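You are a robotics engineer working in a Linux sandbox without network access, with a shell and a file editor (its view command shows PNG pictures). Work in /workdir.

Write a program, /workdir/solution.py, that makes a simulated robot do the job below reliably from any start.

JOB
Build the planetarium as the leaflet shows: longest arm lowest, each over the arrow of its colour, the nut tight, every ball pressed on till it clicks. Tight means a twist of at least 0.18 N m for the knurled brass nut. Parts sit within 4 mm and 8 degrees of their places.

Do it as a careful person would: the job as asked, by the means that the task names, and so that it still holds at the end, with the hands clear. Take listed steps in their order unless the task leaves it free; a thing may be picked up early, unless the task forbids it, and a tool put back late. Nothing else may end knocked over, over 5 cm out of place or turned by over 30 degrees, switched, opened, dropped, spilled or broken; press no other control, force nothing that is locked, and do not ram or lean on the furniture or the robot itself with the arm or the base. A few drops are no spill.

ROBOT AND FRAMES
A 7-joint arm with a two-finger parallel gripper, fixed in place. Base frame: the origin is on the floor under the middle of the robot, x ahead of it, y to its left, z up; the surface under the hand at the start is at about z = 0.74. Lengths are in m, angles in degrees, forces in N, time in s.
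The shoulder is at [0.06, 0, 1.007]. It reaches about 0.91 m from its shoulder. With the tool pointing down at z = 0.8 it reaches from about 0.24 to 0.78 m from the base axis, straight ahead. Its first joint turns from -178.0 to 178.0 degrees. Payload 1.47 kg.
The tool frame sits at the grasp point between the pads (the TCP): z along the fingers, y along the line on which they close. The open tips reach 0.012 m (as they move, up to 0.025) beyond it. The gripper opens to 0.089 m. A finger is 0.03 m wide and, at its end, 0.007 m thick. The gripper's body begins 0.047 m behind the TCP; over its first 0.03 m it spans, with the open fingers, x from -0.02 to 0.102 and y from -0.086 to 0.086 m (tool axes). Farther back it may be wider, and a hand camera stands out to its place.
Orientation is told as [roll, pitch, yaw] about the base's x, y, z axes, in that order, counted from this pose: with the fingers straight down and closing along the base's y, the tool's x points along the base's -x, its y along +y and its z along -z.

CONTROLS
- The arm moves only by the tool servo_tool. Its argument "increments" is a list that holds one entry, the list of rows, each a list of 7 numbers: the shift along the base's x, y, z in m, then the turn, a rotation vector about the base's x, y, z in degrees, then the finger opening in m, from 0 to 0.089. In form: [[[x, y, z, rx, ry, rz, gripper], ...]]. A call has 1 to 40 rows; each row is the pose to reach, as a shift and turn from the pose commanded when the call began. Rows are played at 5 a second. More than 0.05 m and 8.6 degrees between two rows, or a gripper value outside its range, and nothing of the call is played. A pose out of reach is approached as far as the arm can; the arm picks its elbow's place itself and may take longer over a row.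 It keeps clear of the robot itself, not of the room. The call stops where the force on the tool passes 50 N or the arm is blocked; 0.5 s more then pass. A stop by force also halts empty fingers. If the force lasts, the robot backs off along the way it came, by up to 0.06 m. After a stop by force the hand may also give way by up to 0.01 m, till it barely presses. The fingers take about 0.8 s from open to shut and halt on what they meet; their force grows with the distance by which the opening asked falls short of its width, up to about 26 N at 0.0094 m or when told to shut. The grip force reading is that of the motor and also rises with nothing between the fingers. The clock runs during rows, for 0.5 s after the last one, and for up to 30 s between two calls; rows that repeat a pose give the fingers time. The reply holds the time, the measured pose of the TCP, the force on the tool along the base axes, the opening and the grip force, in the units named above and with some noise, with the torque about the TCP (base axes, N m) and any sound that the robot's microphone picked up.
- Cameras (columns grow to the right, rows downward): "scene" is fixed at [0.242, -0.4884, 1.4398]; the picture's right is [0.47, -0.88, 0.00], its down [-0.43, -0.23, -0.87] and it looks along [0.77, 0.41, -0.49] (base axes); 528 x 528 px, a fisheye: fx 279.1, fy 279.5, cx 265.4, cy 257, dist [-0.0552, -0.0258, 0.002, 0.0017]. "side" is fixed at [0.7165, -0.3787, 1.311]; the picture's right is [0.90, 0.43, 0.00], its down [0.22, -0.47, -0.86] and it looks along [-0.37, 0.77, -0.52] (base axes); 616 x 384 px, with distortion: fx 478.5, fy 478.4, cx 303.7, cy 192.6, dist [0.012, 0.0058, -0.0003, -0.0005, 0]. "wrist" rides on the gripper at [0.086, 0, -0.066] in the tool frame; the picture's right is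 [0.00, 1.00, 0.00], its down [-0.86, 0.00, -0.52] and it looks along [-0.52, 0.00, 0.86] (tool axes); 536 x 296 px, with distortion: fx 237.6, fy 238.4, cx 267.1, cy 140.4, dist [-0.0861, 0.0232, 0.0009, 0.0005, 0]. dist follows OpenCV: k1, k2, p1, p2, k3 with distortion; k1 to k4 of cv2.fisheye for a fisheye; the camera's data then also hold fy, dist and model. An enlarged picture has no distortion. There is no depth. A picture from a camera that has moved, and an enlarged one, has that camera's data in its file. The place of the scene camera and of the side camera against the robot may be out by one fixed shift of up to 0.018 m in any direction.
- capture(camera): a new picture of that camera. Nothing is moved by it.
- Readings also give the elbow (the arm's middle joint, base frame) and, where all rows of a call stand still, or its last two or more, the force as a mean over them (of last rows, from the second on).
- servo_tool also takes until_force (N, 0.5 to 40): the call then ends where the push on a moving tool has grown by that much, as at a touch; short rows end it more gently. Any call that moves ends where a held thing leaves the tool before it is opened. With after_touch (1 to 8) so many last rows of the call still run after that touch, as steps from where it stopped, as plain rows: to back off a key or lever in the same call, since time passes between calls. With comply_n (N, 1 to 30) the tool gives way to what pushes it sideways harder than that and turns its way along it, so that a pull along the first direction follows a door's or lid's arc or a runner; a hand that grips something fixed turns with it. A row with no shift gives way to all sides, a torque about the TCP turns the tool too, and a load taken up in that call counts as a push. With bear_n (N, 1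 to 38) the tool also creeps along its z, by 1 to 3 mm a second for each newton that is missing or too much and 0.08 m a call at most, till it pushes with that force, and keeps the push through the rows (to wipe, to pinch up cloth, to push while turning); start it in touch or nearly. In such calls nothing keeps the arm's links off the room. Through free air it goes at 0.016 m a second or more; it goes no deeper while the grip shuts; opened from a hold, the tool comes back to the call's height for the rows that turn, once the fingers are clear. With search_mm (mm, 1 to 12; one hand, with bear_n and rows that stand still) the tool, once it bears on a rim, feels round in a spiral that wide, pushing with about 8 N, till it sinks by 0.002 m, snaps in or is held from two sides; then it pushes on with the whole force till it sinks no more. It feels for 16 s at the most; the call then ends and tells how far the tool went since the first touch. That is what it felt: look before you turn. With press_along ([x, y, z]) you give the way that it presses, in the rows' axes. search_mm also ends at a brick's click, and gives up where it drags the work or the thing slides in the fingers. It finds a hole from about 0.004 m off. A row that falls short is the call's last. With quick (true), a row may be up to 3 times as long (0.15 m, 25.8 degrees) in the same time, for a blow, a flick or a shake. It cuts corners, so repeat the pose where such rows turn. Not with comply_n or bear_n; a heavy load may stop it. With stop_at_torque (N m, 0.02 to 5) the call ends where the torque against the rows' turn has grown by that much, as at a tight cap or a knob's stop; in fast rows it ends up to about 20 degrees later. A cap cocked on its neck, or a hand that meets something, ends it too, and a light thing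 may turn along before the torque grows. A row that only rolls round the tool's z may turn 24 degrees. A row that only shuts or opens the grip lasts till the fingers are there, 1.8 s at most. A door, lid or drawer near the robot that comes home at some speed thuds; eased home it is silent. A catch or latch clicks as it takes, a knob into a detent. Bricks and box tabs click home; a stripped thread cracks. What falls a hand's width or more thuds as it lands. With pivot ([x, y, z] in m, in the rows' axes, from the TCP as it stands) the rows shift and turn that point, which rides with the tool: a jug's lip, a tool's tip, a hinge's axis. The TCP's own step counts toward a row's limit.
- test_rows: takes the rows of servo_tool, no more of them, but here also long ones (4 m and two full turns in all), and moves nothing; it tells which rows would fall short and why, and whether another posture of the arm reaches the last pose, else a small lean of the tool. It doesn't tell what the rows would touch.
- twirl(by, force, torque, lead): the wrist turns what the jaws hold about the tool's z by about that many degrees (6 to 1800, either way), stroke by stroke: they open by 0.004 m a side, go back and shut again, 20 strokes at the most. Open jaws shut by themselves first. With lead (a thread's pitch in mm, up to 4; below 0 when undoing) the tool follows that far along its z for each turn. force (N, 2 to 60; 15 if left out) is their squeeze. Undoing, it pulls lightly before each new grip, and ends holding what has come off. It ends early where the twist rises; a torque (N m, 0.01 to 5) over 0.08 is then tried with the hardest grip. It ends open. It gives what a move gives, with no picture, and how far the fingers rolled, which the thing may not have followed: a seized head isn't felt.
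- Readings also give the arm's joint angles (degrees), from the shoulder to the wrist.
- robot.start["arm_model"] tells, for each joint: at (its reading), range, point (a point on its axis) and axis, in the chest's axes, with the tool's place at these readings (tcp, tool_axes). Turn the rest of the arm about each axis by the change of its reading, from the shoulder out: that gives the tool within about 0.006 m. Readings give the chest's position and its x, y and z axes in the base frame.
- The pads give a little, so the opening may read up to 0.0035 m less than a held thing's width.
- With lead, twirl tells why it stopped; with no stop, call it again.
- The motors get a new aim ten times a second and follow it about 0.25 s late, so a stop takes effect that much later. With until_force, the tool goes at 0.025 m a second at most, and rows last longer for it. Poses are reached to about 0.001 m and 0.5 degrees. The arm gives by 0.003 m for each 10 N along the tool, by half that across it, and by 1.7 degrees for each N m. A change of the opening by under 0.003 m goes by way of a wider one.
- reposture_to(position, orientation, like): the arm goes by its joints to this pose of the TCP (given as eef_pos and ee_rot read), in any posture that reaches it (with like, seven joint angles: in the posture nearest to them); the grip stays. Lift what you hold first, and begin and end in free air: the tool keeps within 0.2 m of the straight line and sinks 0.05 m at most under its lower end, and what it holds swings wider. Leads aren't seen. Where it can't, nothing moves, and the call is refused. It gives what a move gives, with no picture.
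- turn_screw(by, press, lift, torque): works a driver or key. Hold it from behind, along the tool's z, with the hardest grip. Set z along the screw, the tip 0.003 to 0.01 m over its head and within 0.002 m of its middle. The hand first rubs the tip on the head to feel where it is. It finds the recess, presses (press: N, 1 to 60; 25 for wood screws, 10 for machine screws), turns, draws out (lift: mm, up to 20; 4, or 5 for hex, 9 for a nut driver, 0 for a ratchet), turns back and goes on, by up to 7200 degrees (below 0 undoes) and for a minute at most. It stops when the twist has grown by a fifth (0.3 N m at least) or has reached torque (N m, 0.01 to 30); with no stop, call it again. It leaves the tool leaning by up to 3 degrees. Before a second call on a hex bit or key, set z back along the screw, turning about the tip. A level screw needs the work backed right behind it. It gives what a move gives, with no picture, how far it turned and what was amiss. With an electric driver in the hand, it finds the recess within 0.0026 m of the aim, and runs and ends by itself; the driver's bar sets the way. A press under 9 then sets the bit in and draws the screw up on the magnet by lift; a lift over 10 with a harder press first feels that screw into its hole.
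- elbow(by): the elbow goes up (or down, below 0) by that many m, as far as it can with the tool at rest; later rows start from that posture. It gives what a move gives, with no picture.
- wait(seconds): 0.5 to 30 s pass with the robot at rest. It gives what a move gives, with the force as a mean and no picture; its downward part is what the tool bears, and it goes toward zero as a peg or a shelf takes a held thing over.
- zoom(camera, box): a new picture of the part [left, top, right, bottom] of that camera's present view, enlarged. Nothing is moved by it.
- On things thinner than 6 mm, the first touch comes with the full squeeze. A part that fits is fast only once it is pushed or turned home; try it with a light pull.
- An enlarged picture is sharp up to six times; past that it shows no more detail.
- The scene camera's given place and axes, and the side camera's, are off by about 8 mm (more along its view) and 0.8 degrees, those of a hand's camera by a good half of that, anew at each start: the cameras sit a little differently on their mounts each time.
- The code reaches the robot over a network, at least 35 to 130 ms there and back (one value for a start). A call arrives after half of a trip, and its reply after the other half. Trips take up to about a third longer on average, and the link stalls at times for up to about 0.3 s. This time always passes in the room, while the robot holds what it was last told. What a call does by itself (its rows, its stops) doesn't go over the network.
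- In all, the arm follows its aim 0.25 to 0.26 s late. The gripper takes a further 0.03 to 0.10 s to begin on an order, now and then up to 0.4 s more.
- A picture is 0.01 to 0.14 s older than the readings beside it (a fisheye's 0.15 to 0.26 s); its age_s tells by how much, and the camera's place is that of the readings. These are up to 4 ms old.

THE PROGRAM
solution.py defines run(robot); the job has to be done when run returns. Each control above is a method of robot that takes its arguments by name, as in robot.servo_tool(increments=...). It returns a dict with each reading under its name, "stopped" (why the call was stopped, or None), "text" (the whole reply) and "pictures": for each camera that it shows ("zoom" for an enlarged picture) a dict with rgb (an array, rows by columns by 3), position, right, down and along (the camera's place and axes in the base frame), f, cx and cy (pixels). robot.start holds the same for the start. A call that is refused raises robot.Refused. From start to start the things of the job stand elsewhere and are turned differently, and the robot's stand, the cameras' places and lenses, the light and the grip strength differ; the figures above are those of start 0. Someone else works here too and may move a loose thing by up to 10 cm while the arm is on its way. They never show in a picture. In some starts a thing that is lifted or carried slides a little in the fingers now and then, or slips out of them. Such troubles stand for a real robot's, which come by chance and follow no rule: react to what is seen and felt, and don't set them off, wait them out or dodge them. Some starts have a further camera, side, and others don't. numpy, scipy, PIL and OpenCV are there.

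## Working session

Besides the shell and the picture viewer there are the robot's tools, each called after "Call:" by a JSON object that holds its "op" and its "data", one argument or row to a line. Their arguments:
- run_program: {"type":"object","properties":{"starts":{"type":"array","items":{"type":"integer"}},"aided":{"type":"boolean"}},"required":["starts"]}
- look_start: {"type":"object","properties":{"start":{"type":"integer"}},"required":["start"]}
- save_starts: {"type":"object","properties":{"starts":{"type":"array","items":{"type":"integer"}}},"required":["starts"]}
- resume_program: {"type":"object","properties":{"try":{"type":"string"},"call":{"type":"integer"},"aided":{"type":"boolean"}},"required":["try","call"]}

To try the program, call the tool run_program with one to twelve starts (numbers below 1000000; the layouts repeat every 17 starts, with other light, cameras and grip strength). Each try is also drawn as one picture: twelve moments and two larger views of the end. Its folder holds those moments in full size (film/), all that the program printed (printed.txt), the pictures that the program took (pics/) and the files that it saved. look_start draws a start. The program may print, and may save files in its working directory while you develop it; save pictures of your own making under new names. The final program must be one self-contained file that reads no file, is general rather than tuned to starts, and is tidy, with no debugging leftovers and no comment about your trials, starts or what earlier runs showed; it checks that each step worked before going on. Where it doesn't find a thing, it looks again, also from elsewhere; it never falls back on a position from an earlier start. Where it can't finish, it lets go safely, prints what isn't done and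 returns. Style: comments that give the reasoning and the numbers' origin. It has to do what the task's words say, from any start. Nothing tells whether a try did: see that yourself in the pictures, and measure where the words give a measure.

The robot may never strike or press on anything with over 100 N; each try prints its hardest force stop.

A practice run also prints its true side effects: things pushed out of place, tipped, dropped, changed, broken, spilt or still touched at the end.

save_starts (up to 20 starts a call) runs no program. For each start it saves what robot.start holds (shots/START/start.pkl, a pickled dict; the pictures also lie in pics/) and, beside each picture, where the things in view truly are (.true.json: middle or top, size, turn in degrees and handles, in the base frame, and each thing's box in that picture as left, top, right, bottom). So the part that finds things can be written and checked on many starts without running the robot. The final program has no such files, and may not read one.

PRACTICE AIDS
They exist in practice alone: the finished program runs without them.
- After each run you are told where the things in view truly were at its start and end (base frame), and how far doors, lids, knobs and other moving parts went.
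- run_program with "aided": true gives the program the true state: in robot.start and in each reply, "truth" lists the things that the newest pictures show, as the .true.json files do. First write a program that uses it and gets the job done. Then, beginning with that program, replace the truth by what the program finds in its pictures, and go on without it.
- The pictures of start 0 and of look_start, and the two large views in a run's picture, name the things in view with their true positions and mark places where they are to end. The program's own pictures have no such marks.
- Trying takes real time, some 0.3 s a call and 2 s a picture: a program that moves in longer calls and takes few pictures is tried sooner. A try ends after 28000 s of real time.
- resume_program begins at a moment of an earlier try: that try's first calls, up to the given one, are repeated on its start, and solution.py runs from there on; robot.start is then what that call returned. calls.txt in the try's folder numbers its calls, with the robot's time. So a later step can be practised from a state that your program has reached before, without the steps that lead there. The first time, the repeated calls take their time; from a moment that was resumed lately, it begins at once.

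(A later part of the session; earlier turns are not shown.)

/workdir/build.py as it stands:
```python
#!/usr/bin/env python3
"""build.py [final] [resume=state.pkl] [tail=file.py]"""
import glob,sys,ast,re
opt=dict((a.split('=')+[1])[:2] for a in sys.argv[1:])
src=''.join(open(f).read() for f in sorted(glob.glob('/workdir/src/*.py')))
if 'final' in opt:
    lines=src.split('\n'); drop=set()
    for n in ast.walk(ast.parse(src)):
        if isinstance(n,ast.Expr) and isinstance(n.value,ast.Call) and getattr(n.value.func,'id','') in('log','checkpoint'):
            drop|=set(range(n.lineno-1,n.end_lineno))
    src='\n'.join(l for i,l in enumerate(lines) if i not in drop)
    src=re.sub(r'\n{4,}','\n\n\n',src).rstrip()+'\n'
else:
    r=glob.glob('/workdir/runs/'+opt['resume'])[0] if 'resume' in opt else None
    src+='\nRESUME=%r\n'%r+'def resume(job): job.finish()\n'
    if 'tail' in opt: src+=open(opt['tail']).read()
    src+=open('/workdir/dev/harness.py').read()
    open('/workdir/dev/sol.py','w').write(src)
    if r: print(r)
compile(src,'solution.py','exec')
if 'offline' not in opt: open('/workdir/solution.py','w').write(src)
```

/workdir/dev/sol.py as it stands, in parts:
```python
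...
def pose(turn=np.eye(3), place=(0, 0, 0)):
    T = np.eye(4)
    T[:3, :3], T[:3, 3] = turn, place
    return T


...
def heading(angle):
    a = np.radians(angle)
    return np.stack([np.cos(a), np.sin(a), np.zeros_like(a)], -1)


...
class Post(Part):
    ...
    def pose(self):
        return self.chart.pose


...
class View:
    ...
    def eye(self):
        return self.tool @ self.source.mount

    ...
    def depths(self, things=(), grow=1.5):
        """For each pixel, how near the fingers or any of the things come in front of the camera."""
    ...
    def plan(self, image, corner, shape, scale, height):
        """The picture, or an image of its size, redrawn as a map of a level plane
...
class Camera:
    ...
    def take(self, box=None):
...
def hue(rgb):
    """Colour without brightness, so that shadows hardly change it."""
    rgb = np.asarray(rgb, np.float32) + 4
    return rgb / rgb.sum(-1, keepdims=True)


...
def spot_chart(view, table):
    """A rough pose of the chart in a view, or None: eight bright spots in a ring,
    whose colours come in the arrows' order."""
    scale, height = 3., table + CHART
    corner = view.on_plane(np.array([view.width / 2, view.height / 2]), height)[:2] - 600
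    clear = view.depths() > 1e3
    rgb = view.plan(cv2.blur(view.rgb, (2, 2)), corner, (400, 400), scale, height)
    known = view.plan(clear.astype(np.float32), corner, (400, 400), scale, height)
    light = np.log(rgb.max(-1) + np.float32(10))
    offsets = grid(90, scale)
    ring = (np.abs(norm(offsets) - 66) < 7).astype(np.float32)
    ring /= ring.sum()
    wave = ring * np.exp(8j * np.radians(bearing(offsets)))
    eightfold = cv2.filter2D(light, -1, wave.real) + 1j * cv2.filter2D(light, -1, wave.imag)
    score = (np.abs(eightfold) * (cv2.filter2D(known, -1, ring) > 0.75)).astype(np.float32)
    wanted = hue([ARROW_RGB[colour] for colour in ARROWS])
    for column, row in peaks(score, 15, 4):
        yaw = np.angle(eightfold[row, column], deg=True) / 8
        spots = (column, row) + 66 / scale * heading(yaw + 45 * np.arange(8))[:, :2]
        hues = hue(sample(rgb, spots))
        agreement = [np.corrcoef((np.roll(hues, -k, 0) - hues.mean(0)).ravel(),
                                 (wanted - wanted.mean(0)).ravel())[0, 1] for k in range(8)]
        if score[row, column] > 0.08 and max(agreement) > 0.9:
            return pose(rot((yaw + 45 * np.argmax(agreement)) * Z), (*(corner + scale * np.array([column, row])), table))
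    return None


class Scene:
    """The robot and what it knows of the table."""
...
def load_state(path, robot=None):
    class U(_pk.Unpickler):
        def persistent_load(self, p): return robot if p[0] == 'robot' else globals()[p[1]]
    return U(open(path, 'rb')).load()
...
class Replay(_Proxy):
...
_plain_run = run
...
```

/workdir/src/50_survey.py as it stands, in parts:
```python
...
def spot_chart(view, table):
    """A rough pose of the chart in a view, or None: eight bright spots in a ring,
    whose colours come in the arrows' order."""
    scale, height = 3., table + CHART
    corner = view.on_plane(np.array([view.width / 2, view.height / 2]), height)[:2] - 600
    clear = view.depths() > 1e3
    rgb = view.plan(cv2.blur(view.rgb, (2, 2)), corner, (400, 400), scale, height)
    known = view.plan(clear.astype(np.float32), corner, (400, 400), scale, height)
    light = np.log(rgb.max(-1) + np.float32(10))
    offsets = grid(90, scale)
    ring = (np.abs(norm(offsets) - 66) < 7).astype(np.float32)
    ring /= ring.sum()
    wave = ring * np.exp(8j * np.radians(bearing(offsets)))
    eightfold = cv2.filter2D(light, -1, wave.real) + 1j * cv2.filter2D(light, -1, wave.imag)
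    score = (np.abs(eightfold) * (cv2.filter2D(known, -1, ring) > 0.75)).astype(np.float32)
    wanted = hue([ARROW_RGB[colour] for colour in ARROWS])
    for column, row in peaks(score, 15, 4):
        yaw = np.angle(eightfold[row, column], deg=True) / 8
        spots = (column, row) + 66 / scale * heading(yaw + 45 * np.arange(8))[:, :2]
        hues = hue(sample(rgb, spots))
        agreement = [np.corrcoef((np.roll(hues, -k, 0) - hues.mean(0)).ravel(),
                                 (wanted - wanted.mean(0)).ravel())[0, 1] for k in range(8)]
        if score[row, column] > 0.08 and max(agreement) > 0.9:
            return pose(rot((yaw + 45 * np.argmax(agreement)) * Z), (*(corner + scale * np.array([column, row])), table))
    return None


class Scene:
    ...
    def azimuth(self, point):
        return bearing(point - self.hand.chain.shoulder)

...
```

Call:
{"op": "run_program", "data": {
  "starts": [17,18,19,20,21,22,23,24,26]
}}

```text
start 17: the program ran to its end; ended at 61 s after 71 calls; force stops 0; side effects: none; picture: runs/012_start17/film.png
truly, at the start (base frame, m): star chart base middle [0.371, 0.442, 0.809], turned -45.0 degrees; blue planet arm middle [0.373, 0.644, 0.793], turned -45.0 degrees; teal planet arm middle [0.243, 0.335, 0.787], turned -27.0 degrees; yellow planet arm middle [0.184, 0.633, 0.787], turned 161.0 degrees; flat planet ring middle [0.611, 0.179, 0.758], turned -45.0 degrees; orange planet arm middle [0.253, 0.516, 0.775], turned 64.0 degrees; red planet arm middle [-0.013, 0.776, 0.769], turned 91.0 degrees; green planet arm middle [0.056, 0.681, 0.771], turned -150.0 degrees; white planet arm middle [0.013, 0.551, 0.763], turned -48.0 degrees; brown planet arm middle [-0.126, 0.667, 0.751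], turned -28.0 degrees; blue planet middle [0.559, 0.254, 0.76], turned -45.0 degrees; teal planet middle [0.74, 0.177, 0.754], turned -107.0 degrees; yellow planet middle [0.735, 0.268, 0.757], turned -165.0 degrees; orange planet middle [0.466, 0.323, 0.76], turned 9.0 degrees; red planet middle [0.385, 0.139, 0.75], turned -20.0 degrees; green planet middle [0.51, 0.355, 0.752], turned -102.0 degrees
truly, at the end (base frame, m): star chart base middle [0.371, 0.442, 0.809], turned -45.0 degrees; blue planet arm middle [0.373, 0.644, 0.793], turned -45.0 degrees; teal planet arm middle [0.243, 0.335, 0.787], turned -27.0 degrees; yellow planet arm middle [0.184, 0.633, 0.787], turned 161.0 degrees; flat planet ring middle [0.611, 0.179, 0.758], turned -45.0 degrees; orange planet arm middle [0.253, 0.516, 0.775], turned 64.0 degrees; red planet arm middle [-0.013, 0.776, 0.769], turned 91.0 degrees; green planet arm middle [0.056, 0.681, 0.771], turned -150.0 degrees; white planet arm middle [0.013, 0.551, 0.763], turned -48.0 degrees; brown planet arm middle [-0.126, 0.667, 0.751], turned -28.0 degrees; blue planet middle [0.559, 0.254, 0.76], turned -45.0 degrees; teal planet middle [0.74, 0.177, 0.754], turned -107.0 degrees; yellow planet middle [0.735, 0.268, 0.757], turned -165.0 degrees; orange planet middle [0.466, 0.323, 0.76], turned 9.0 degrees; red planet middle [0.385, 0.139, 0.75], turned -20.0 degrees; green planet middle [0.51, 0.355, 0.752], turned -102.0 degrees

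start 18: the program ran to its end; ended at 82 s after 84 calls; force stops 0; side effects: none; picture: runs/012_start18/film.png
truly, at the start (base frame, m): star chart base middle [0.408, 0.289, 0.809], turned 150.0 degrees; blue planet arm middle [0.241, 0.47, 0.799], turned 135.0 degrees; teal planet arm middle [0.199, 0.417, 0.793], turned 135.0 degrees; yellow planet arm middle [0.299, 0.525, 0.787], turned -26.0 degrees; flat planet ring middle [0.717, 0.073, 0.758], turned -45.0 degrees; orange planet arm middle [0.501, 0.489, 0.775], turned -67.0 degrees; red planet arm middle [0.112, 0.726, 0.769], turned -109.0 degrees; green planet arm middle [0.24, 0.644, 0.771], turned -45.0 degrees; white planet arm middle [0.083, 0.498, 0.763], turned -45.0 degrees; brown planet arm middle [0.414, 0.664, 0.751], turned 16.0 degrees; blue planet middle [0.636, 0.083, 0.76], turned 55.0 degrees; teal planet middle [0.532, 0.135, 0.76], turned -107.0 degrees; yellow planet middle [0.576, -0.063, 0.757], turned 11.0 degrees; orange planet middle [0.809, 0.045, 0.76], turned -88.0 degrees; red planet middle [0.681, 0.141, 0.756], turned -130.0 degrees; green planet middle [0.767, 0.0, 0.752], turned -49.0 degrees
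truly, at the end (base frame, m): star chart base middle [0.408, 0.289, 0.809], turned 150.0 degrees; blue planet arm middle [0.241, 0.47, 0.799], turned 135.0 degrees; teal planet arm middle [0.199, 0.417, 0.793], turned 135.0 degrees; yellow planet arm middle [0.299, 0.525, 0.787], turned -26.0 degrees; flat planet ring middle [0.717, 0.073, 0.758], turned -45.0 degrees; orange planet arm middle [0.501, 0.489, 0.775], turned -67.0 degrees; red planet arm middle [0.112, 0.726, 0.769], turned -109.0 degrees; green planet arm middle [0.24, 0.644, 0.771], turned -45.0 degrees; white planet arm middle [0.083, 0.498, 0.763], turned -45.0 degrees; brown planet arm middle [0.414, 0.664, 0.751], turned 16.0 degrees; blue planet middle [0.636, 0.083, 0.76], turned 55.0 degrees; teal planet middle [0.532, 0.135, 0.76], turned -107.0 degrees; yellow planet middle [0.576, -0.063, 0.757], turned 11.0 degrees; orange planet middle [0.809, 0.045, 0.76], turned -88.0 degrees; red planet middle [0.681, 0.141, 0.756], turned -130.0 degrees; green planet middle [0.767, 0.0, 0.752], turned -49.0 degrees

start 19: the program ran to its end; ended at 63 s after 71 calls; force stops 0; side effects: none; picture: runs/012_start19/film.png
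truly, at the start (base frame, m): star chart base middle [0.632, -0.011, 0.809], turned -90.0 degrees; blue planet arm middle [0.649, 0.113, 0.793], turned -1.0 degrees; teal planet arm middle [0.471, 0.129, 0.787], turned -170.0 degrees; yellow planet arm middle [0.745, 0.286, 0.781], turned 101.0 degrees; flat planet ring middle [0.609, -0.355, 0.758], turned -90.0 degrees; orange planet arm middle [0.464, 0.03, 0.775], turned 156.0 degrees; red planet arm middle [0.649, 0.523, 0.769], turned 12.0 degrees; green planet arm middle [0.66, 0.387, 0.771], turned -91.0 degrees; white planet arm middle [0.454, 0.536, 0.757], turned -77.0 degrees; brown planet arm middle [0.609, 0.234, 0.757], turned -65.0 degrees; blue planet middle [0.45, -0.263, 0.76], turned 158.0 degrees; teal planet middle [0.404, -0.114, 0.754], turned -125.0 degrees; yellow planet middle [0.514, -0.198, 0.763], turned 149.0 degrees; orange planet middle [0.459, -0.435, 0.759], turned -26.0 degrees; red planet middle [0.587, -0.264, 0.756], turned 152.0 degrees; green planet middle [0.562, -0.133, 0.752], turned 178.0 degrees
truly, at the end (base frame, m): star chart base middle [0.632, -0.011, 0.809], turned -90.0 degrees; blue planet arm middle [0.649, 0.113, 0.793], turned -1.0 degrees; teal planet arm middle [0.471, 0.129, 0.787], turned -170.0 degrees; yellow planet arm middle [0.745, 0.286, 0.781], turned 101.0 degrees; flat planet ring middle [0.609, -0.355, 0.758], turned -90.0 degrees; orange planet arm middle [0.464, 0.03, 0.775], turned 156.0 degrees; red planet arm middle [0.649, 0.523, 0.769], turned 12.0 degrees; green planet arm middle [0.66, 0.387, 0.771], turned -91.0 degrees; white planet arm middle [0.454, 0.536, 0.757], turned -77.0 degrees; brown planet arm middle [0.609, 0.234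, 0.757], turned -65.0 degrees; blue planet middle [0.45, -0.263, 0.76], turned 158.0 degrees; teal planet middle [0.404, -0.114, 0.754], turned -125.0 degrees; yellow planet middle [0.514, -0.198, 0.763], turned 149.0 degrees; orange planet middle [0.459, -0.435, 0.759], turned -26.0 degrees; red planet middle [0.587, -0.264, 0.756], turned 152.0 degrees; green planet middle [0.562, -0.133, 0.752], turned 178.0 degrees

start 20: the program ran to its end; ended at 75 s after 77 calls; force stops 0; side effects: none; picture: runs/012_start20/film.png
truly, at the start (base frame, m): star chart base middle [0.511, -0.019, 0.809], turned 149.0 degrees; blue planet arm middle [0.403, 0.212, 0.799], turned 90.0 degrees; teal planet arm middle [0.306, 0.021, 0.787], turned 125.0 degrees; yellow planet arm middle [0.539, 0.197, 0.787], turned 90.0 degrees; flat planet ring middle [0.459, -0.405, 0.758], turned -90.0 degrees; orange planet arm middle [0.471, 0.189, 0.781], turned 90.0 degrees; red planet arm middle [0.407, 0.339, 0.775], turned -22.0 degrees; green planet arm middle [0.484, 0.474, 0.765], turned 76.0 degrees; white planet arm middle [0.339, 0.503, 0.757], turned 155.0 degrees; brown planet arm middle [0.322, 0.196, 0.757], turned 167.0 degrees; blue planet middle [0.351, -0.335, 0.76], turned 140.0 degrees; teal planet middle [0.263, -0.187, 0.754], turned 82.0 degrees; yellow planet middle [0.513, -0.489, 0.757], turned -8.0 degrees; orange planet middle [0.609, -0.292, 0.76], turned 40.0 degrees; red planet middle [0.238, -0.4, 0.75], turned 42.0 degrees; green planet middle [0.412, -0.478, 0.752], turned 71.0 degrees
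truly, at the end (base frame, m): star chart base middle [0.552, -0.05, 0.809], turned 149.0 degrees; blue planet arm middle [0.403, 0.212, 0.799], turned 90.0 degrees; teal planet arm middle [0.306, 0.021, 0.787], turned 125.0 degrees; yellow planet arm middle [0.539, 0.197, 0.787], turned 90.0 degrees; flat planet ring middle [0.459, -0.405, 0.758], turned -90.0 degrees; orange planet arm middle [0.471, 0.189, 0.781], turned 90.0 degrees; red planet arm middle [0.407, 0.339, 0.775], turned -22.0 degrees; green planet arm middle [0.484, 0.474, 0.765], turned 76.0 degrees; white planet arm middle [0.339, 0.503, 0.757], turned 155.0 degrees; brown planet arm middle [0.322, 0.196, 0.757], turned 167.0 degrees; blue planet middle [0.351, -0.335, 0.76], turned 140.0 degrees; teal planet middle [0.263, -0.187, 0.754], turned 82.0 degrees; yellow planet middle [0.513, -0.489, 0.757], turned -8.0 degrees; orange planet middle [0.609, -0.292, 0.76], turned 40.0 degrees; red planet middle [0.238, -0.4, 0.75], turned 42.0 degrees; green planet middle [0.412, -0.478, 0.752], turned 71.0 degrees

start 21: the program ran to its end; ended at 27 s after 27 calls; force stops 0; side effects: none; picture: runs/012_start21/film.png
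truly, at the start (base frame, m): star chart base middle [0.352, 0.454, 0.809], turned -158.0 degrees; blue planet arm middle [0.1, 0.541, 0.799], turned 135.0 degrees; teal planet arm middle [0.057, 0.487, 0.793], turned 135.0 degrees; yellow planet arm middle [0.207, 0.626, 0.787], turned 135.0 degrees; flat planet ring middle [0.576, 0.144, 0.758], turned -45.0 degrees; orange planet arm middle [0.244, 0.73, 0.775], turned -53.0 degrees; red planet arm middle [-0.055, 0.765, 0.769], turned 168.0 degrees; green planet arm middle [0.099, 0.715, 0.771], turned -45.0 degrees; white planet arm middle [0.159, 0.309, 0.757], turned -44.0 degrees; brown planet arm middle [-0.015, 0.622, 0.757], turned -45.0 degrees; blue planet middle [0.621, 0.368, 0.751], turned 125.0 degrees; teal planet middle [0.568, 0.054, 0.754], turned -25.0 degrees; yellow planet middle [0.196, 0.364, 0.757], turned 137.0 degrees; orange planet middle [0.214, 0.225, 0.76], turned 83.0 degrees; red planet middle [0.621, 0.271, 0.75], turned 175.0 degrees; green planet middle [0.418, 0.214, 0.758], turned 125.0 degrees
truly, at the end (base frame, m): star chart base middle [0.352, 0.454, 0.809], turned -158.0 degrees; blue planet arm middle [0.1, 0.541, 0.799], turned 135.0 degrees; teal planet arm middle [0.057, 0.487, 0.793], turned 135.0 degrees; yellow planet arm middle [0.207, 0.626, 0.787], turned 135.0 degrees; flat planet ring middle [0.576, 0.144, 0.758], turned -45.0 degrees; orange planet arm middle [0.244, 0.73, 0.775], turned -53.0 degrees; red planet arm middle [-0.055, 0.765, 0.769], turned 168.0 degrees; green planet arm middle [0.099, 0.715, 0.771], turned -45.0 degrees; white planet arm middle [0.159, 0.309, 0.757], turned -44.0 degrees; brown planet arm middle [-0.015, 0.622, 0.757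], turned -45.0 degrees; blue planet middle [0.621, 0.368, 0.751], turned 125.0 degrees; teal planet middle [0.568, 0.054, 0.754], turned -25.0 degrees; yellow planet middle [0.196, 0.364, 0.757], turned 137.0 degrees; orange planet middle [0.214, 0.225, 0.76], turned 83.0 degrees; red planet middle [0.621, 0.271, 0.75], turned 175.0 degrees; green planet middle [0.418, 0.214, 0.758], turned 125.0 degrees
Traceback (most recent call last):
  File "solution.py", line 1028, in run
    else: _plain_run(p)
          ~~~~~~~~~~^^^
  File "solution.py", line 935, in run
    scene.find_chart()
    ~~~~~~~~~~~~~~~~^^
  File "solution.py", line 892, in find_chart
    raise Trouble("the star chart was not found")
<run_path>.Trouble: the star chart was not found

start 22: the program ran to its end; ended at 72 s after 76 calls; force stops 0; side effects: none; picture: runs/012_start22/film.png
truly, at the start (base frame, m): star chart base middle [0.438, 0.305, 0.809], turned -47.0 degrees; blue planet arm middle [0.206, 0.435, 0.799], turned 135.0 degrees; teal planet arm middle [0.238, 0.295, 0.787], turned -138.0 degrees; yellow planet arm middle [0.313, 0.52, 0.787], turned 135.0 degrees; flat planet ring middle [0.682, 0.038, 0.758], turned -45.0 degrees; orange planet arm middle [0.303, 0.203, 0.775], turned -78.0 degrees; red planet arm middle [0.229, 0.524, 0.775], turned -49.0 degrees; green planet arm middle [0.429, 0.531, 0.765], turned 149.0 degrees; white planet arm middle [0.258, 0.659, 0.757], turned 134.0 degrees; brown planet arm middle [-0.047, 0.528, 0.751], turned 157.0 degrees; blue planet middle [0.676, -0.075, 0.754], turned -117.0 degrees; teal planet middle [0.566, 0.213, 0.754], turned 9.0 degrees; yellow planet middle [0.668, -0.103, 0.757], turned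 -162.0 degrees; orange planet middle [0.469, 0.132, 0.76], turned 139.0 degrees; red planet middle [0.77, 0.194, 0.75], turned -113.0 degrees; green planet middle [0.613, 0.274, 0.752], turned 93.0 degrees
truly, at the end (base frame, m): star chart base middle [0.438, 0.305, 0.809], turned -47.0 degrees; blue planet arm middle [0.206, 0.435, 0.799], turned 135.0 degrees; teal planet arm middle [0.238, 0.295, 0.787], turned -138.0 degrees; yellow planet arm middle [0.313, 0.52, 0.787], turned 135.0 degrees; flat planet ring middle [0.682, 0.038, 0.758], turned -45.0 degrees; orange planet arm middle [0.303, 0.203, 0.775], turned -78.0 degrees; red planet arm middle [0.229, 0.524, 0.775], turned -49.0 degrees; green planet arm middle [0.429, 0.531, 0.765], turned 149.0 degrees; white planet arm middle [0.258, 0.659, 0.757], turned 134.0 degrees; brown planet arm middle [-0.047, 0.528, 0.751], turned 157.0 degrees; blue planet middle [0.676, -0.075, 0.754], turned -117.0 degrees; teal planet middle [0.566, 0.213, 0.754], turned 9.0 degrees; yellow planet middle [0.668, -0.103, 0.757], turned -162.0 degrees; orange planet middle [0.469, 0.132, 0.76], turned 139.0 degrees; red planet middle [0.77, 0.194, 0.75], turned -113.0 degrees; green planet middle [0.613, 0.274, 0.752], turned 93.0 degrees

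start 23: the program ran to its end; ended at 68 s after 75 calls; force stops 0; side effects: none; picture: runs/012_start23/film.png
truly, at the start (base frame, m): star chart base middle [0.421, 0.302, 0.809], turned 46.0 degrees; blue planet arm middle [0.277, 0.527, 0.799], turned 153.0 degrees; teal planet arm middle [0.234, 0.452, 0.793], turned 135.0 degrees; yellow planet arm middle [0.531, 0.534, 0.781], turned -73.0 degrees; flat planet ring middle [0.752, 0.109, 0.758], turned -45.0 degrees; orange planet arm middle [0.273, 0.663, 0.781], turned 113.0 degrees; red planet arm middle [0.415, 0.689, 0.769], turned -50.0 degrees; green planet arm middle [0.071, 0.647, 0.765], turned 57.0 degrees; white planet arm middle [0.119, 0.533, 0.763], turned -45.0 degrees; brown planet arm middle [0.181, 0.752, 0.751], turned 111.0 degrees; blue planet middle [0.663, 0.073, 0.76], turned -16.0 degrees; teal planet middle [0.593, 0.07, 0.76], turned -12.0 degrees; yellow planet middle [0.569, -0.007, 0.757], turned 64.0 degrees; orange planet middle [0.81, 0.25, 0.76], turned 113.0 degrees; red planet middle [0.651, 0.293, 0.75], turned 29.0 degrees; green planet middle [0.471, 0.075, 0.752], turned -94.0 degrees
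truly, at the end (base frame, m): star chart base middle [0.421, 0.302, 0.809], turned 46.0 degrees; blue planet arm middle [0.277, 0.527, 0.799], turned 153.0 degrees; teal planet arm middle [0.234, 0.452, 0.793], turned 135.0 degrees; yellow planet arm middle [0.531, 0.534, 0.781], turned -73.0 degrees; flat planet ring middle [0.752, 0.109, 0.758], turned -45.0 degrees; orange planet arm middle [0.273, 0.663, 0.781], turned 113.0 degrees; red planet arm middle [0.415, 0.689, 0.769], turned -50.0 degrees; green planet arm middle [0.071, 0.647, 0.765], turned 57.0 degrees; white planet arm middle [0.119, 0.533, 0.763], turned -45.0 degrees; brown planet arm middle [0.181, 0.752, 0.751], turned 111.0 degrees; blue planet middle [0.663, 0.073, 0.76], turned -16.0 degrees; teal planet middle [0.593, 0.07, 0.76], turned -12.0 degrees; yellow planet middle [0.569, -0.007, 0.757], turned 64.0 degrees; orange planet middle [0.81, 0.25, 0.76], turned 113.0 degrees; red planet middle [0.651, 0.293, 0.75], turned 29.0 degrees; green planet middle [0.471, 0.075, 0.752], turned -94.0 degrees

start 24: the program ran to its end; ended at 76 s after 80 calls; force stops 0; side effects: none; picture: runs/012_start24/film.png
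truly, at the start (base frame, m): star chart base middle [0.481, 0.334, 0.809], turned -44.0 degrees; blue planet arm middle [0.297, 0.26, 0.793], turned -48.0 degrees; teal planet arm middle [0.348, 0.387, 0.787], turned 41.0 degrees; yellow planet arm middle [0.229, 0.426, 0.787], turned 153.0 degrees; flat planet ring middle [0.717, 0.073, 0.758], turned -45.0 degrees; orange planet arm middle [0.354, 0.129, 0.775], turned -48.0 degrees; red planet arm middle [0.073, 0.654, 0.769], turned 66.0 degrees; green planet arm middle [0.331, 0.703, 0.765], turned 102.0 degrees; white planet arm middle [0.242, 0.629, 0.763], turned 101.0 degrees; brown planet arm middle [0.209, 0.787, 0.751], turned 58.0 degrees; blue planet middle [0.595, 0.249, 0.754], turned -4.0 degrees; teal planet middle [0.858, 0.133, 0.754], turned 4.0 degrees; yellow planet middle [0.53, 0.109, 0.763], turned -19.0 degrees; orange planet middle [0.675, 0.334, 0.76], turned -111.0 degrees; red planet middle [0.814, 0.066, 0.75], turned 137.0 degrees; green planet middle [0.706, 0.293, 0.752], turned 35.0 degrees
truly, at the end (base frame, m): star chart base middle [0.481, 0.334, 0.809], turned -44.0 degrees; blue planet arm middle [0.297, 0.26, 0.793], turned -48.0 degrees; teal planet arm middle [0.348, 0.387, 0.787], turned 41.0 degrees; yellow planet arm middle [0.229, 0.426, 0.787], turned 153.0 degrees; flat planet ring middle [0.717, 0.073, 0.758], turned -45.0 degrees; orange planet arm middle [0.354, 0.129, 0.775], turned -48.0 degrees; red planet arm middle [0.073, 0.654, 0.769], turned 66.0 degrees; green planet arm middle [0.331, 0.703, 0.765], turned 102.0 degrees; white planet arm middle [0.242, 0.629, 0.763], turned 101.0 degrees; brown planet arm middle [0.209, 0.787, 0.751], turned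 58.0 degrees; blue planet middle [0.595, 0.249, 0.754], turned -4.0 degrees; teal planet middle [0.858, 0.133, 0.754], turned 4.0 degrees; yellow planet middle [0.53, 0.109, 0.763], turned -19.0 degrees; orange planet middle [0.675, 0.334, 0.76], turned -111.0 degrees; red planet middle [0.814, 0.066, 0.75], turned 137.0 degrees; green planet middle [0.706, 0.293, 0.752], turned 35.0 degrees

start 26: the program ran to its end; ended at 65 s after 75 calls; force stops 0; side effects: none; picture: runs/012_start26/film.png
truly, at the start (base frame, m): star chart base middle [0.58, 0.057, 0.809], turned 2.0 degrees; blue planet arm middle [0.403, 0.262, 0.799], turned 90.0 degrees; teal planet arm middle [0.645, 0.323, 0.787], turned 72.0 degrees; yellow planet arm middle [0.539, 0.247, 0.787], turned 90.0 degrees; flat planet ring middle [0.459, -0.355, 0.758], turned -90.0 degrees; orange planet arm middle [0.416, -0.003, 0.775], turned -103.0 degrees; red planet arm middle [0.331, 0.329, 0.775], turned 76.0 degrees; green planet arm middle [0.421, 0.531, 0.765], turned -126.0 degrees; white planet arm middle [0.307, 0.522, 0.757], turned -114.0 degrees; brown planet arm middle [0.339, 0.222, 0.757], turned -41.0 degrees; blue planet middle [0.601, -0.096, 0.754], turned -26.0 degrees; teal planet middle [0.363, -0.484, 0.752], turned 25.0 degrees; yellow planet middle [0.355, -0.146, 0.757], turned -148.0 degrees; orange planet middle [0.375, -0.315, 0.766], turned 156.0 degrees; red planet middle [0.255, -0.156, 0.75], turned 10.0 degrees; green planet middle [0.428, -0.138, 0.752], turned 178.0 degrees
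truly, at the end (base frame, m): star chart base middle [0.58, 0.057, 0.809], turned 2.0 degrees; blue planet arm middle [0.403, 0.262, 0.799], turned 90.0 degrees; teal planet arm middle [0.645, 0.323, 0.787], turned 72.0 degrees; yellow planet arm middle [0.539, 0.247, 0.787], turned 90.0 degrees; flat planet ring middle [0.459, -0.355, 0.758], turned -90.0 degrees; orange planet arm middle [0.416, -0.003, 0.775], turned -103.0 degrees; red planet arm middle [0.331, 0.329, 0.775], turned 76.0 degrees; green planet arm middle [0.421, 0.531, 0.765], turned -126.0 degrees; white planet arm middle [0.307, 0.522, 0.757], turned -114.0 degrees; brown planet arm middle [0.339, 0.222, 0.757], turned -41.0 degrees; blue planet middle [0.601, -0.096, 0.754], turned -26.0 degrees; teal planet middle [0.363, -0.484, 0.752], turned 25.0 degrees; yellow planet middle [0.355, -0.146, 0.757], turned -148.0 degrees; orange planet middle [0.375, -0.315, 0.766], turned 156.0 degrees; red planet middle [0.255, -0.156, 0.75], turned 10.0 degrees; green planet middle [0.428, -0.138, 0.752], turned 178.0 degrees
```

```bash
cd /workdir; for d in runs/012*; do echo $d; grep -v '  reposture' $d/out.txt | cut -c1-160 | tail -n +2; done
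```

```text
runs/012_start17
[18 20s] no IK for [594.91 441.8  970.58]
[18 20s] no IK for [ 549.24  487.67 1005.99]
[27 30s] True [371.15 441.86 740.15] -45.03 [-3.19 -0.27  2.7 ] [ 0.23  0.2  -0.05]
[71 60s] end; real 101.37
runs/012_start18
[39 47s] True [407.47 288.73 740.22] 149.57 [-1.51 -3.71 -4.66] [-0.35 -0.41 -0.5 ]
[84 82s] end; real 121.17
runs/012_start19
[18 20s] no IK for [759.8  169.04 970.58]
[18 20s] no IK for [ 769.75  105.08 1005.99]
[27 30s] True [631.72 -10.62 740.35] -89.73 [-1.19  2.04 -0.69] [0.46 0.13 0.21]
[71 62s] end; real 102.83
runs/012_start20
[32 40s] True [552.16 -49.48 740.31] 148.73 [-1.69 -4.68  7.09] [-0.11 -0.11 -0.26]
[77 74s] end; real 116.1
runs/012_start21
[22 24s] REFUSED reposture_to it found no way there; nothing moved
[22 24s] no way to [-406.43  238.54 1072.45]
[25 27s] Traceback (most recent call last):
  File "solution.py", line 1028, in run
    else: _plain_run(p)
          ~~~~~~~~~~^^^
  File "solution.py", line 935, in run
    scene.find_chart()
    ~~~~~~~~~~~~~~~~^^
  File "solution.py", line 892, in find_chart
    raise Trouble("the star chart was not found")
<run_path>.Trouble: the star chart was not found

[25 27s] end; real 46.28
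runs/012_start22
[32 37s] True [437.55 305.59 740.55] -46.99 [ 6.61  6.19 -1.41] [-0.55 -0.26  0.09]
[76 72s] end; real 114.77
runs/012_start23
[31 35s] True [420.52 301.77 740.46] 45.95 [1.   2.33 0.95] [0.2  0.1  0.27]
[75 68s] end; real 110.08
runs/012_start24
[7 7s] REFUSED reposture_to it found no way there; nothing moved
[28 36s] no IK for [476.43 549.19 970.58]
[28 36s] no IK for [ 524.09  505.39 1005.99]
[37 46s] True [480.49 333.43 740.74] -44.25 [ 3.03  1.2  -9.75] [-0.2  -0.23 -0.52]
[37 46s] REFUSED reposture_to it found no way there; nothing moved
[38 46s] no way to [-164.84  477.19 1062.97]
[78 75s] end; real 114.55
runs/012_start26
[18 20s] no IK for [ 728.71 -110.13  970.58]
[31 34s] True [579.6   57.11 740.5 ] 1.95 [-3.3   1.42 -0.96] [0.25 0.42 0.03]
[75 64s] end; real 108.18
```

```bash
cd /workdir; python3 dev/mont.py 012_start21 3 s0.8 1-100; cd dev; cat > t.py <<'E'
exec(open("sol.py").read().replace("        if score[row, column] > 0.08","        print('   ',corner+3*np.array([column,row]),score[row,column],max(agreement))\n        if score[row, column] > 0.08"))
r=Replay('/workdir/runs/012_start21')
try: _plain_run(r)
except BaseException as e: print(repr(e))
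E
python3 t.py | head -30
```

```text
    [187.81 536.05] 0.19658014 0.47310907419657594
    [445.81 845.05] 0.19225039 0.47921519743340923
    [487.81 872.05] 0.18312022 0.5289078729271115
    [442.81 512.05] 0.18311952 0.39204325431207493
    [122.36  68.73] 0.18833289 0.4089141602243526
    [299.36 404.73] 0.18690087 0.326061579543989
    [413.36 551.73] 0.18174313 0.5431362307730891
    [356.36 482.73] 0.1784586 0.395526381233648
    [ 536.16 1093.22] 0.20783234 0.4749266503238743
    [344.16 385.22] 0.191265 0.5063878761273446
    [410.16 -64.78] 0.18747835 0.40395991422879124
    [ 23.16 403.22] 0.18553011 0.4092580540243078
    [46.78 92.5 ] 0.18217322 0.46059357975277526
    [337.78 101.5 ] 0.17653081 0.5358833103102173
    [136.78 389.5 ] 0.17396568 0.5821838984120892
    [277.78 551.5 ] 0.1728883 0.4459264053430938
    [-228.2   183.08] 0.1841372 0.4374450813993921
    [-426.2   381.08] 0.1788634 0.4435145589569318
    [-462.2   417.08] 0.17675082 0.4246643936592807
    [-186.2   141.08] 0.17195784 0.3840785898837584
[14 15s]   reposture [  22.5   11.8   -2.2   85.6   16.    86.8 -106.2] 2.2
    [262.95 174.42] 0.18374047 0.49699004852119244
    [208.95 156.42] 0.1823884 0.4001074962615809
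    [673.95 522.42] 0.16083422 0.41241849370579314
    [259.95 231.42] 0.15994494 0.6136610145542913
    [1192.19  -88.35] 0.17197704 0.2992777666033358
    [1165.19 -142.35] 0.17022946 0.4578295302202353
    [250.19  46.65] 0.16686498 0.5662509604527913
    [292.19  61.65] 0.16292007 0.726060926148779
[20 22s]   reposture [ -28.2   11.8   -1.1   85.7   15.8   86.6 -105.7] 1.1Exception ignored on flushing sys.stdout:
BrokenPipeError: [Errno 32] Broken pipe
```

View /workdir/v/a.png

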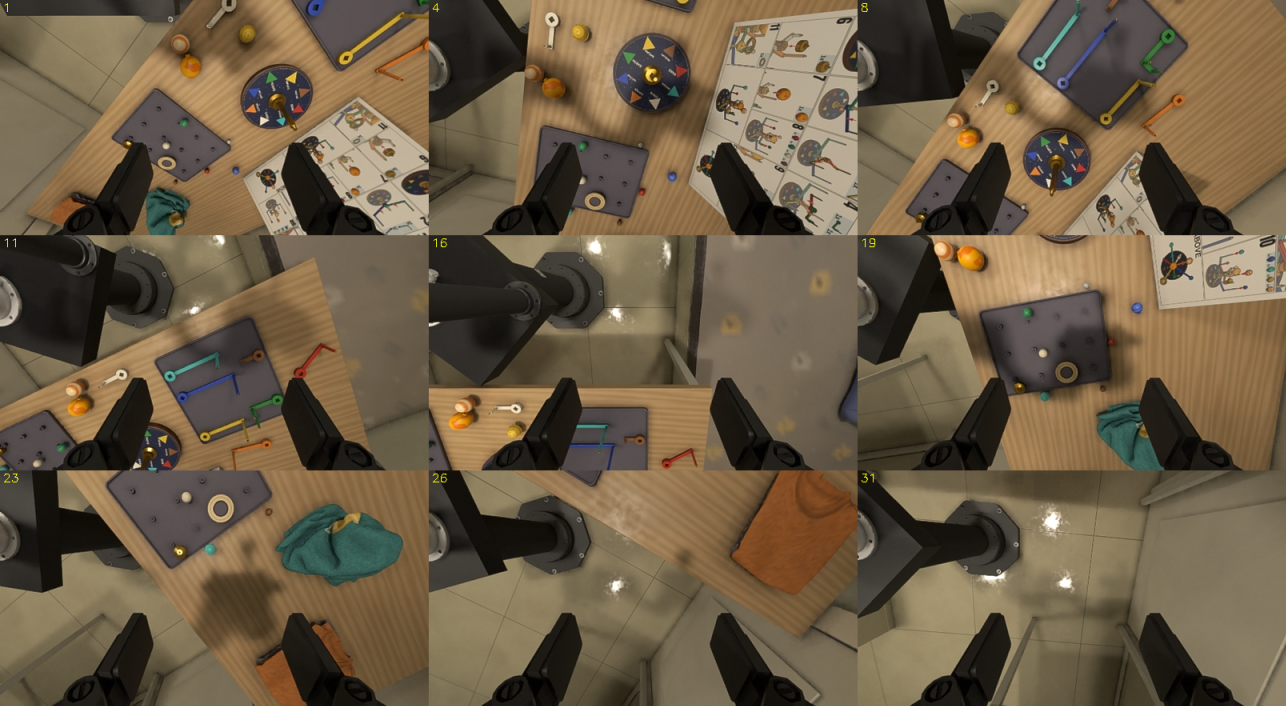

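```bash
cd /workdir/dev; cat > t.py <<'E'
exec(open("sol.py").read().replace("    wanted = hue(","    global K; K=(rgb,score,np.abs(eightfold),known,corner)\n    wanted = hue("))
r=Replay('/workdir/runs/012_start21'); sc=Scene(r); v=sc.camera.take(); spot_chart(v,740)
rgb,score,e,known,corner=K; print(v.f,v.centre,v.rgb.shape,(np.array([352,454])-corner)/3)
cv2.imwrite('../v/a.png',np.hstack([rgb[...,::-1]]+[np.dstack([np.clip(a*255,0,255).astype(np.uint8)]*3) for a in (score*3,e*3,known)]))
E
python3 t.py
```

```text
217.4 [267.6 139.7] (294, 536, 3) [184.73 251.65]
```

View /workdir/v/a.png

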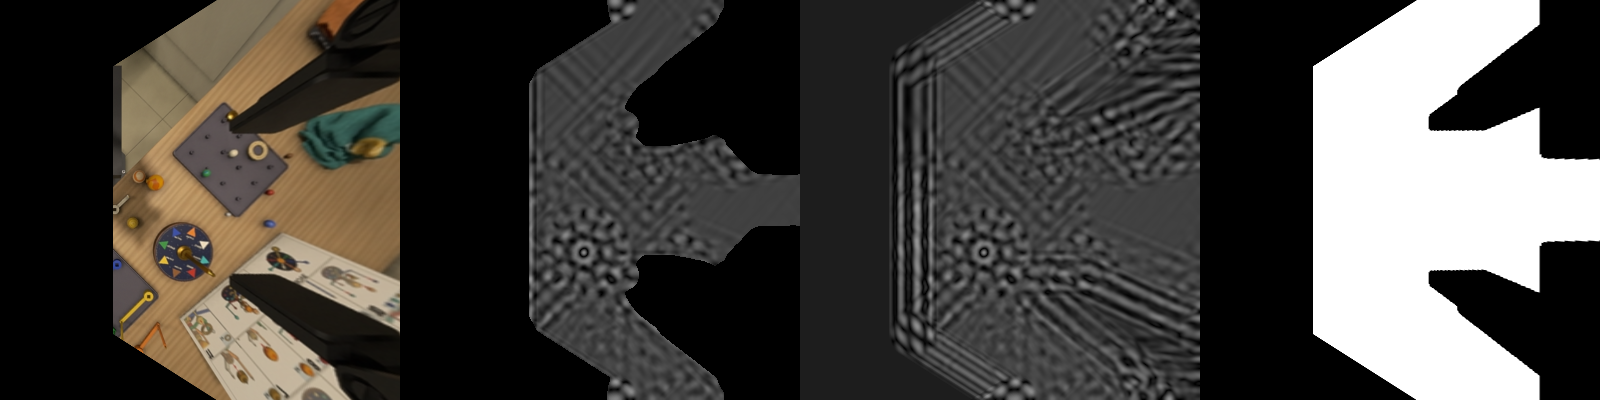

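```bash
cd /workdir; python3 - <<'E'
s=open('src/50_survey.py').read()
s=s.replace("""    eightfold = cv2""","""    wave -= ring * wave.sum()
    eightfold = cv2""")
open('src/50_survey.py','w').write(s)
E
cat > src/45_map.py <<'E'

# ------------------------------------------------------------------ maps of the table

class Map:
    """Views merged into one picture from above, true to scale at the height where
    hubs and small balls lie."""

    def __init__(self, views, height, low, high, scale=1.):
        self.corner, self.scale, self.height = np.array(low[:2], float), scale, height
        shape = tuple(int(n) for n in (np.subtract(high, low)[1::-1] / scale))
        total, weights = np.zeros(shape + (3,), np.float32), np.zeros(shape, np.float32)
        for view in views:
            # Each view counts most in its middle, and not at all where the fingers are.
            clear = np.pad(view.depths() > 1e3, 1).astype(np.uint8)
            weight = (cv2.distanceTransform(clear, cv2.DIST_L2, 3)[1:-1, 1:-1] / 100) ** 3
            shrink = scale * view.f / (view.eye[2, 3] - height)
            rgb = cv2.GaussianBlur(view.rgb, (0, 0), shrink / 2.5) if shrink > 1.5 else view.rgb
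            weight = view.plan(weight, self.corner, shape, scale, height)
            total += weight[..., None] * view.plan(rgb, self.corner, shape, scale, height)
            weights += weight
        self.known = weights > 1e-4
        self.rgb = (total / np.maximum(weights, 1e-4)[..., None]).astype(np.uint8)

    def pixels(self, points):
        return (np.asarray(points)[..., :2] - self.corner) / self.scale

    def places(self, pixels, z=0.):
        xy = self.corner + self.scale * np.asarray(pixels, float)
        return np.concatenate([xy, np.full(xy.shape[:-1] + (1,), z)], -1)

E
python3 build.py offline; cd dev; cat > maps.py <<'E'
from sol import *
import glob
def scene_of(s):
    return load_state(sorted(glob.glob(f'/workdir/runs/*_start{s}/state*survey*'))[-1])
def map_of(sc):
    pts=np.vstack([sc.hand.chain.shoulder+r*heading(sc.azimuth(sc.chart.pose[:3,3])+np.arange(-80,81,5.)) for r in (150,950)])
    return Map(sc.views,sc.room.table+11,pts.min(0),pts.max(0))
if __name__=='__main__':
    import sys
    for s in sys.argv[1:]:
        m=map_of(scene_of(s)); print(m.rgb.shape); cv2.imwrite(f'/workdir/v/map{s}.png',m.rgb[::-1,:,::-1])
E
python3 maps.py 17 18 19 20 22 23 24 26 47
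```

```text
(1353, 1620, 3)
(1564, 1421, 3)
(1870, 926, 3)
(1861, 938, 3)
(1573, 1409, 3)
(1561, 1424, 3)
(1580, 1401, 3)
(1859, 940, 3)
(1823, 1000, 3)
```

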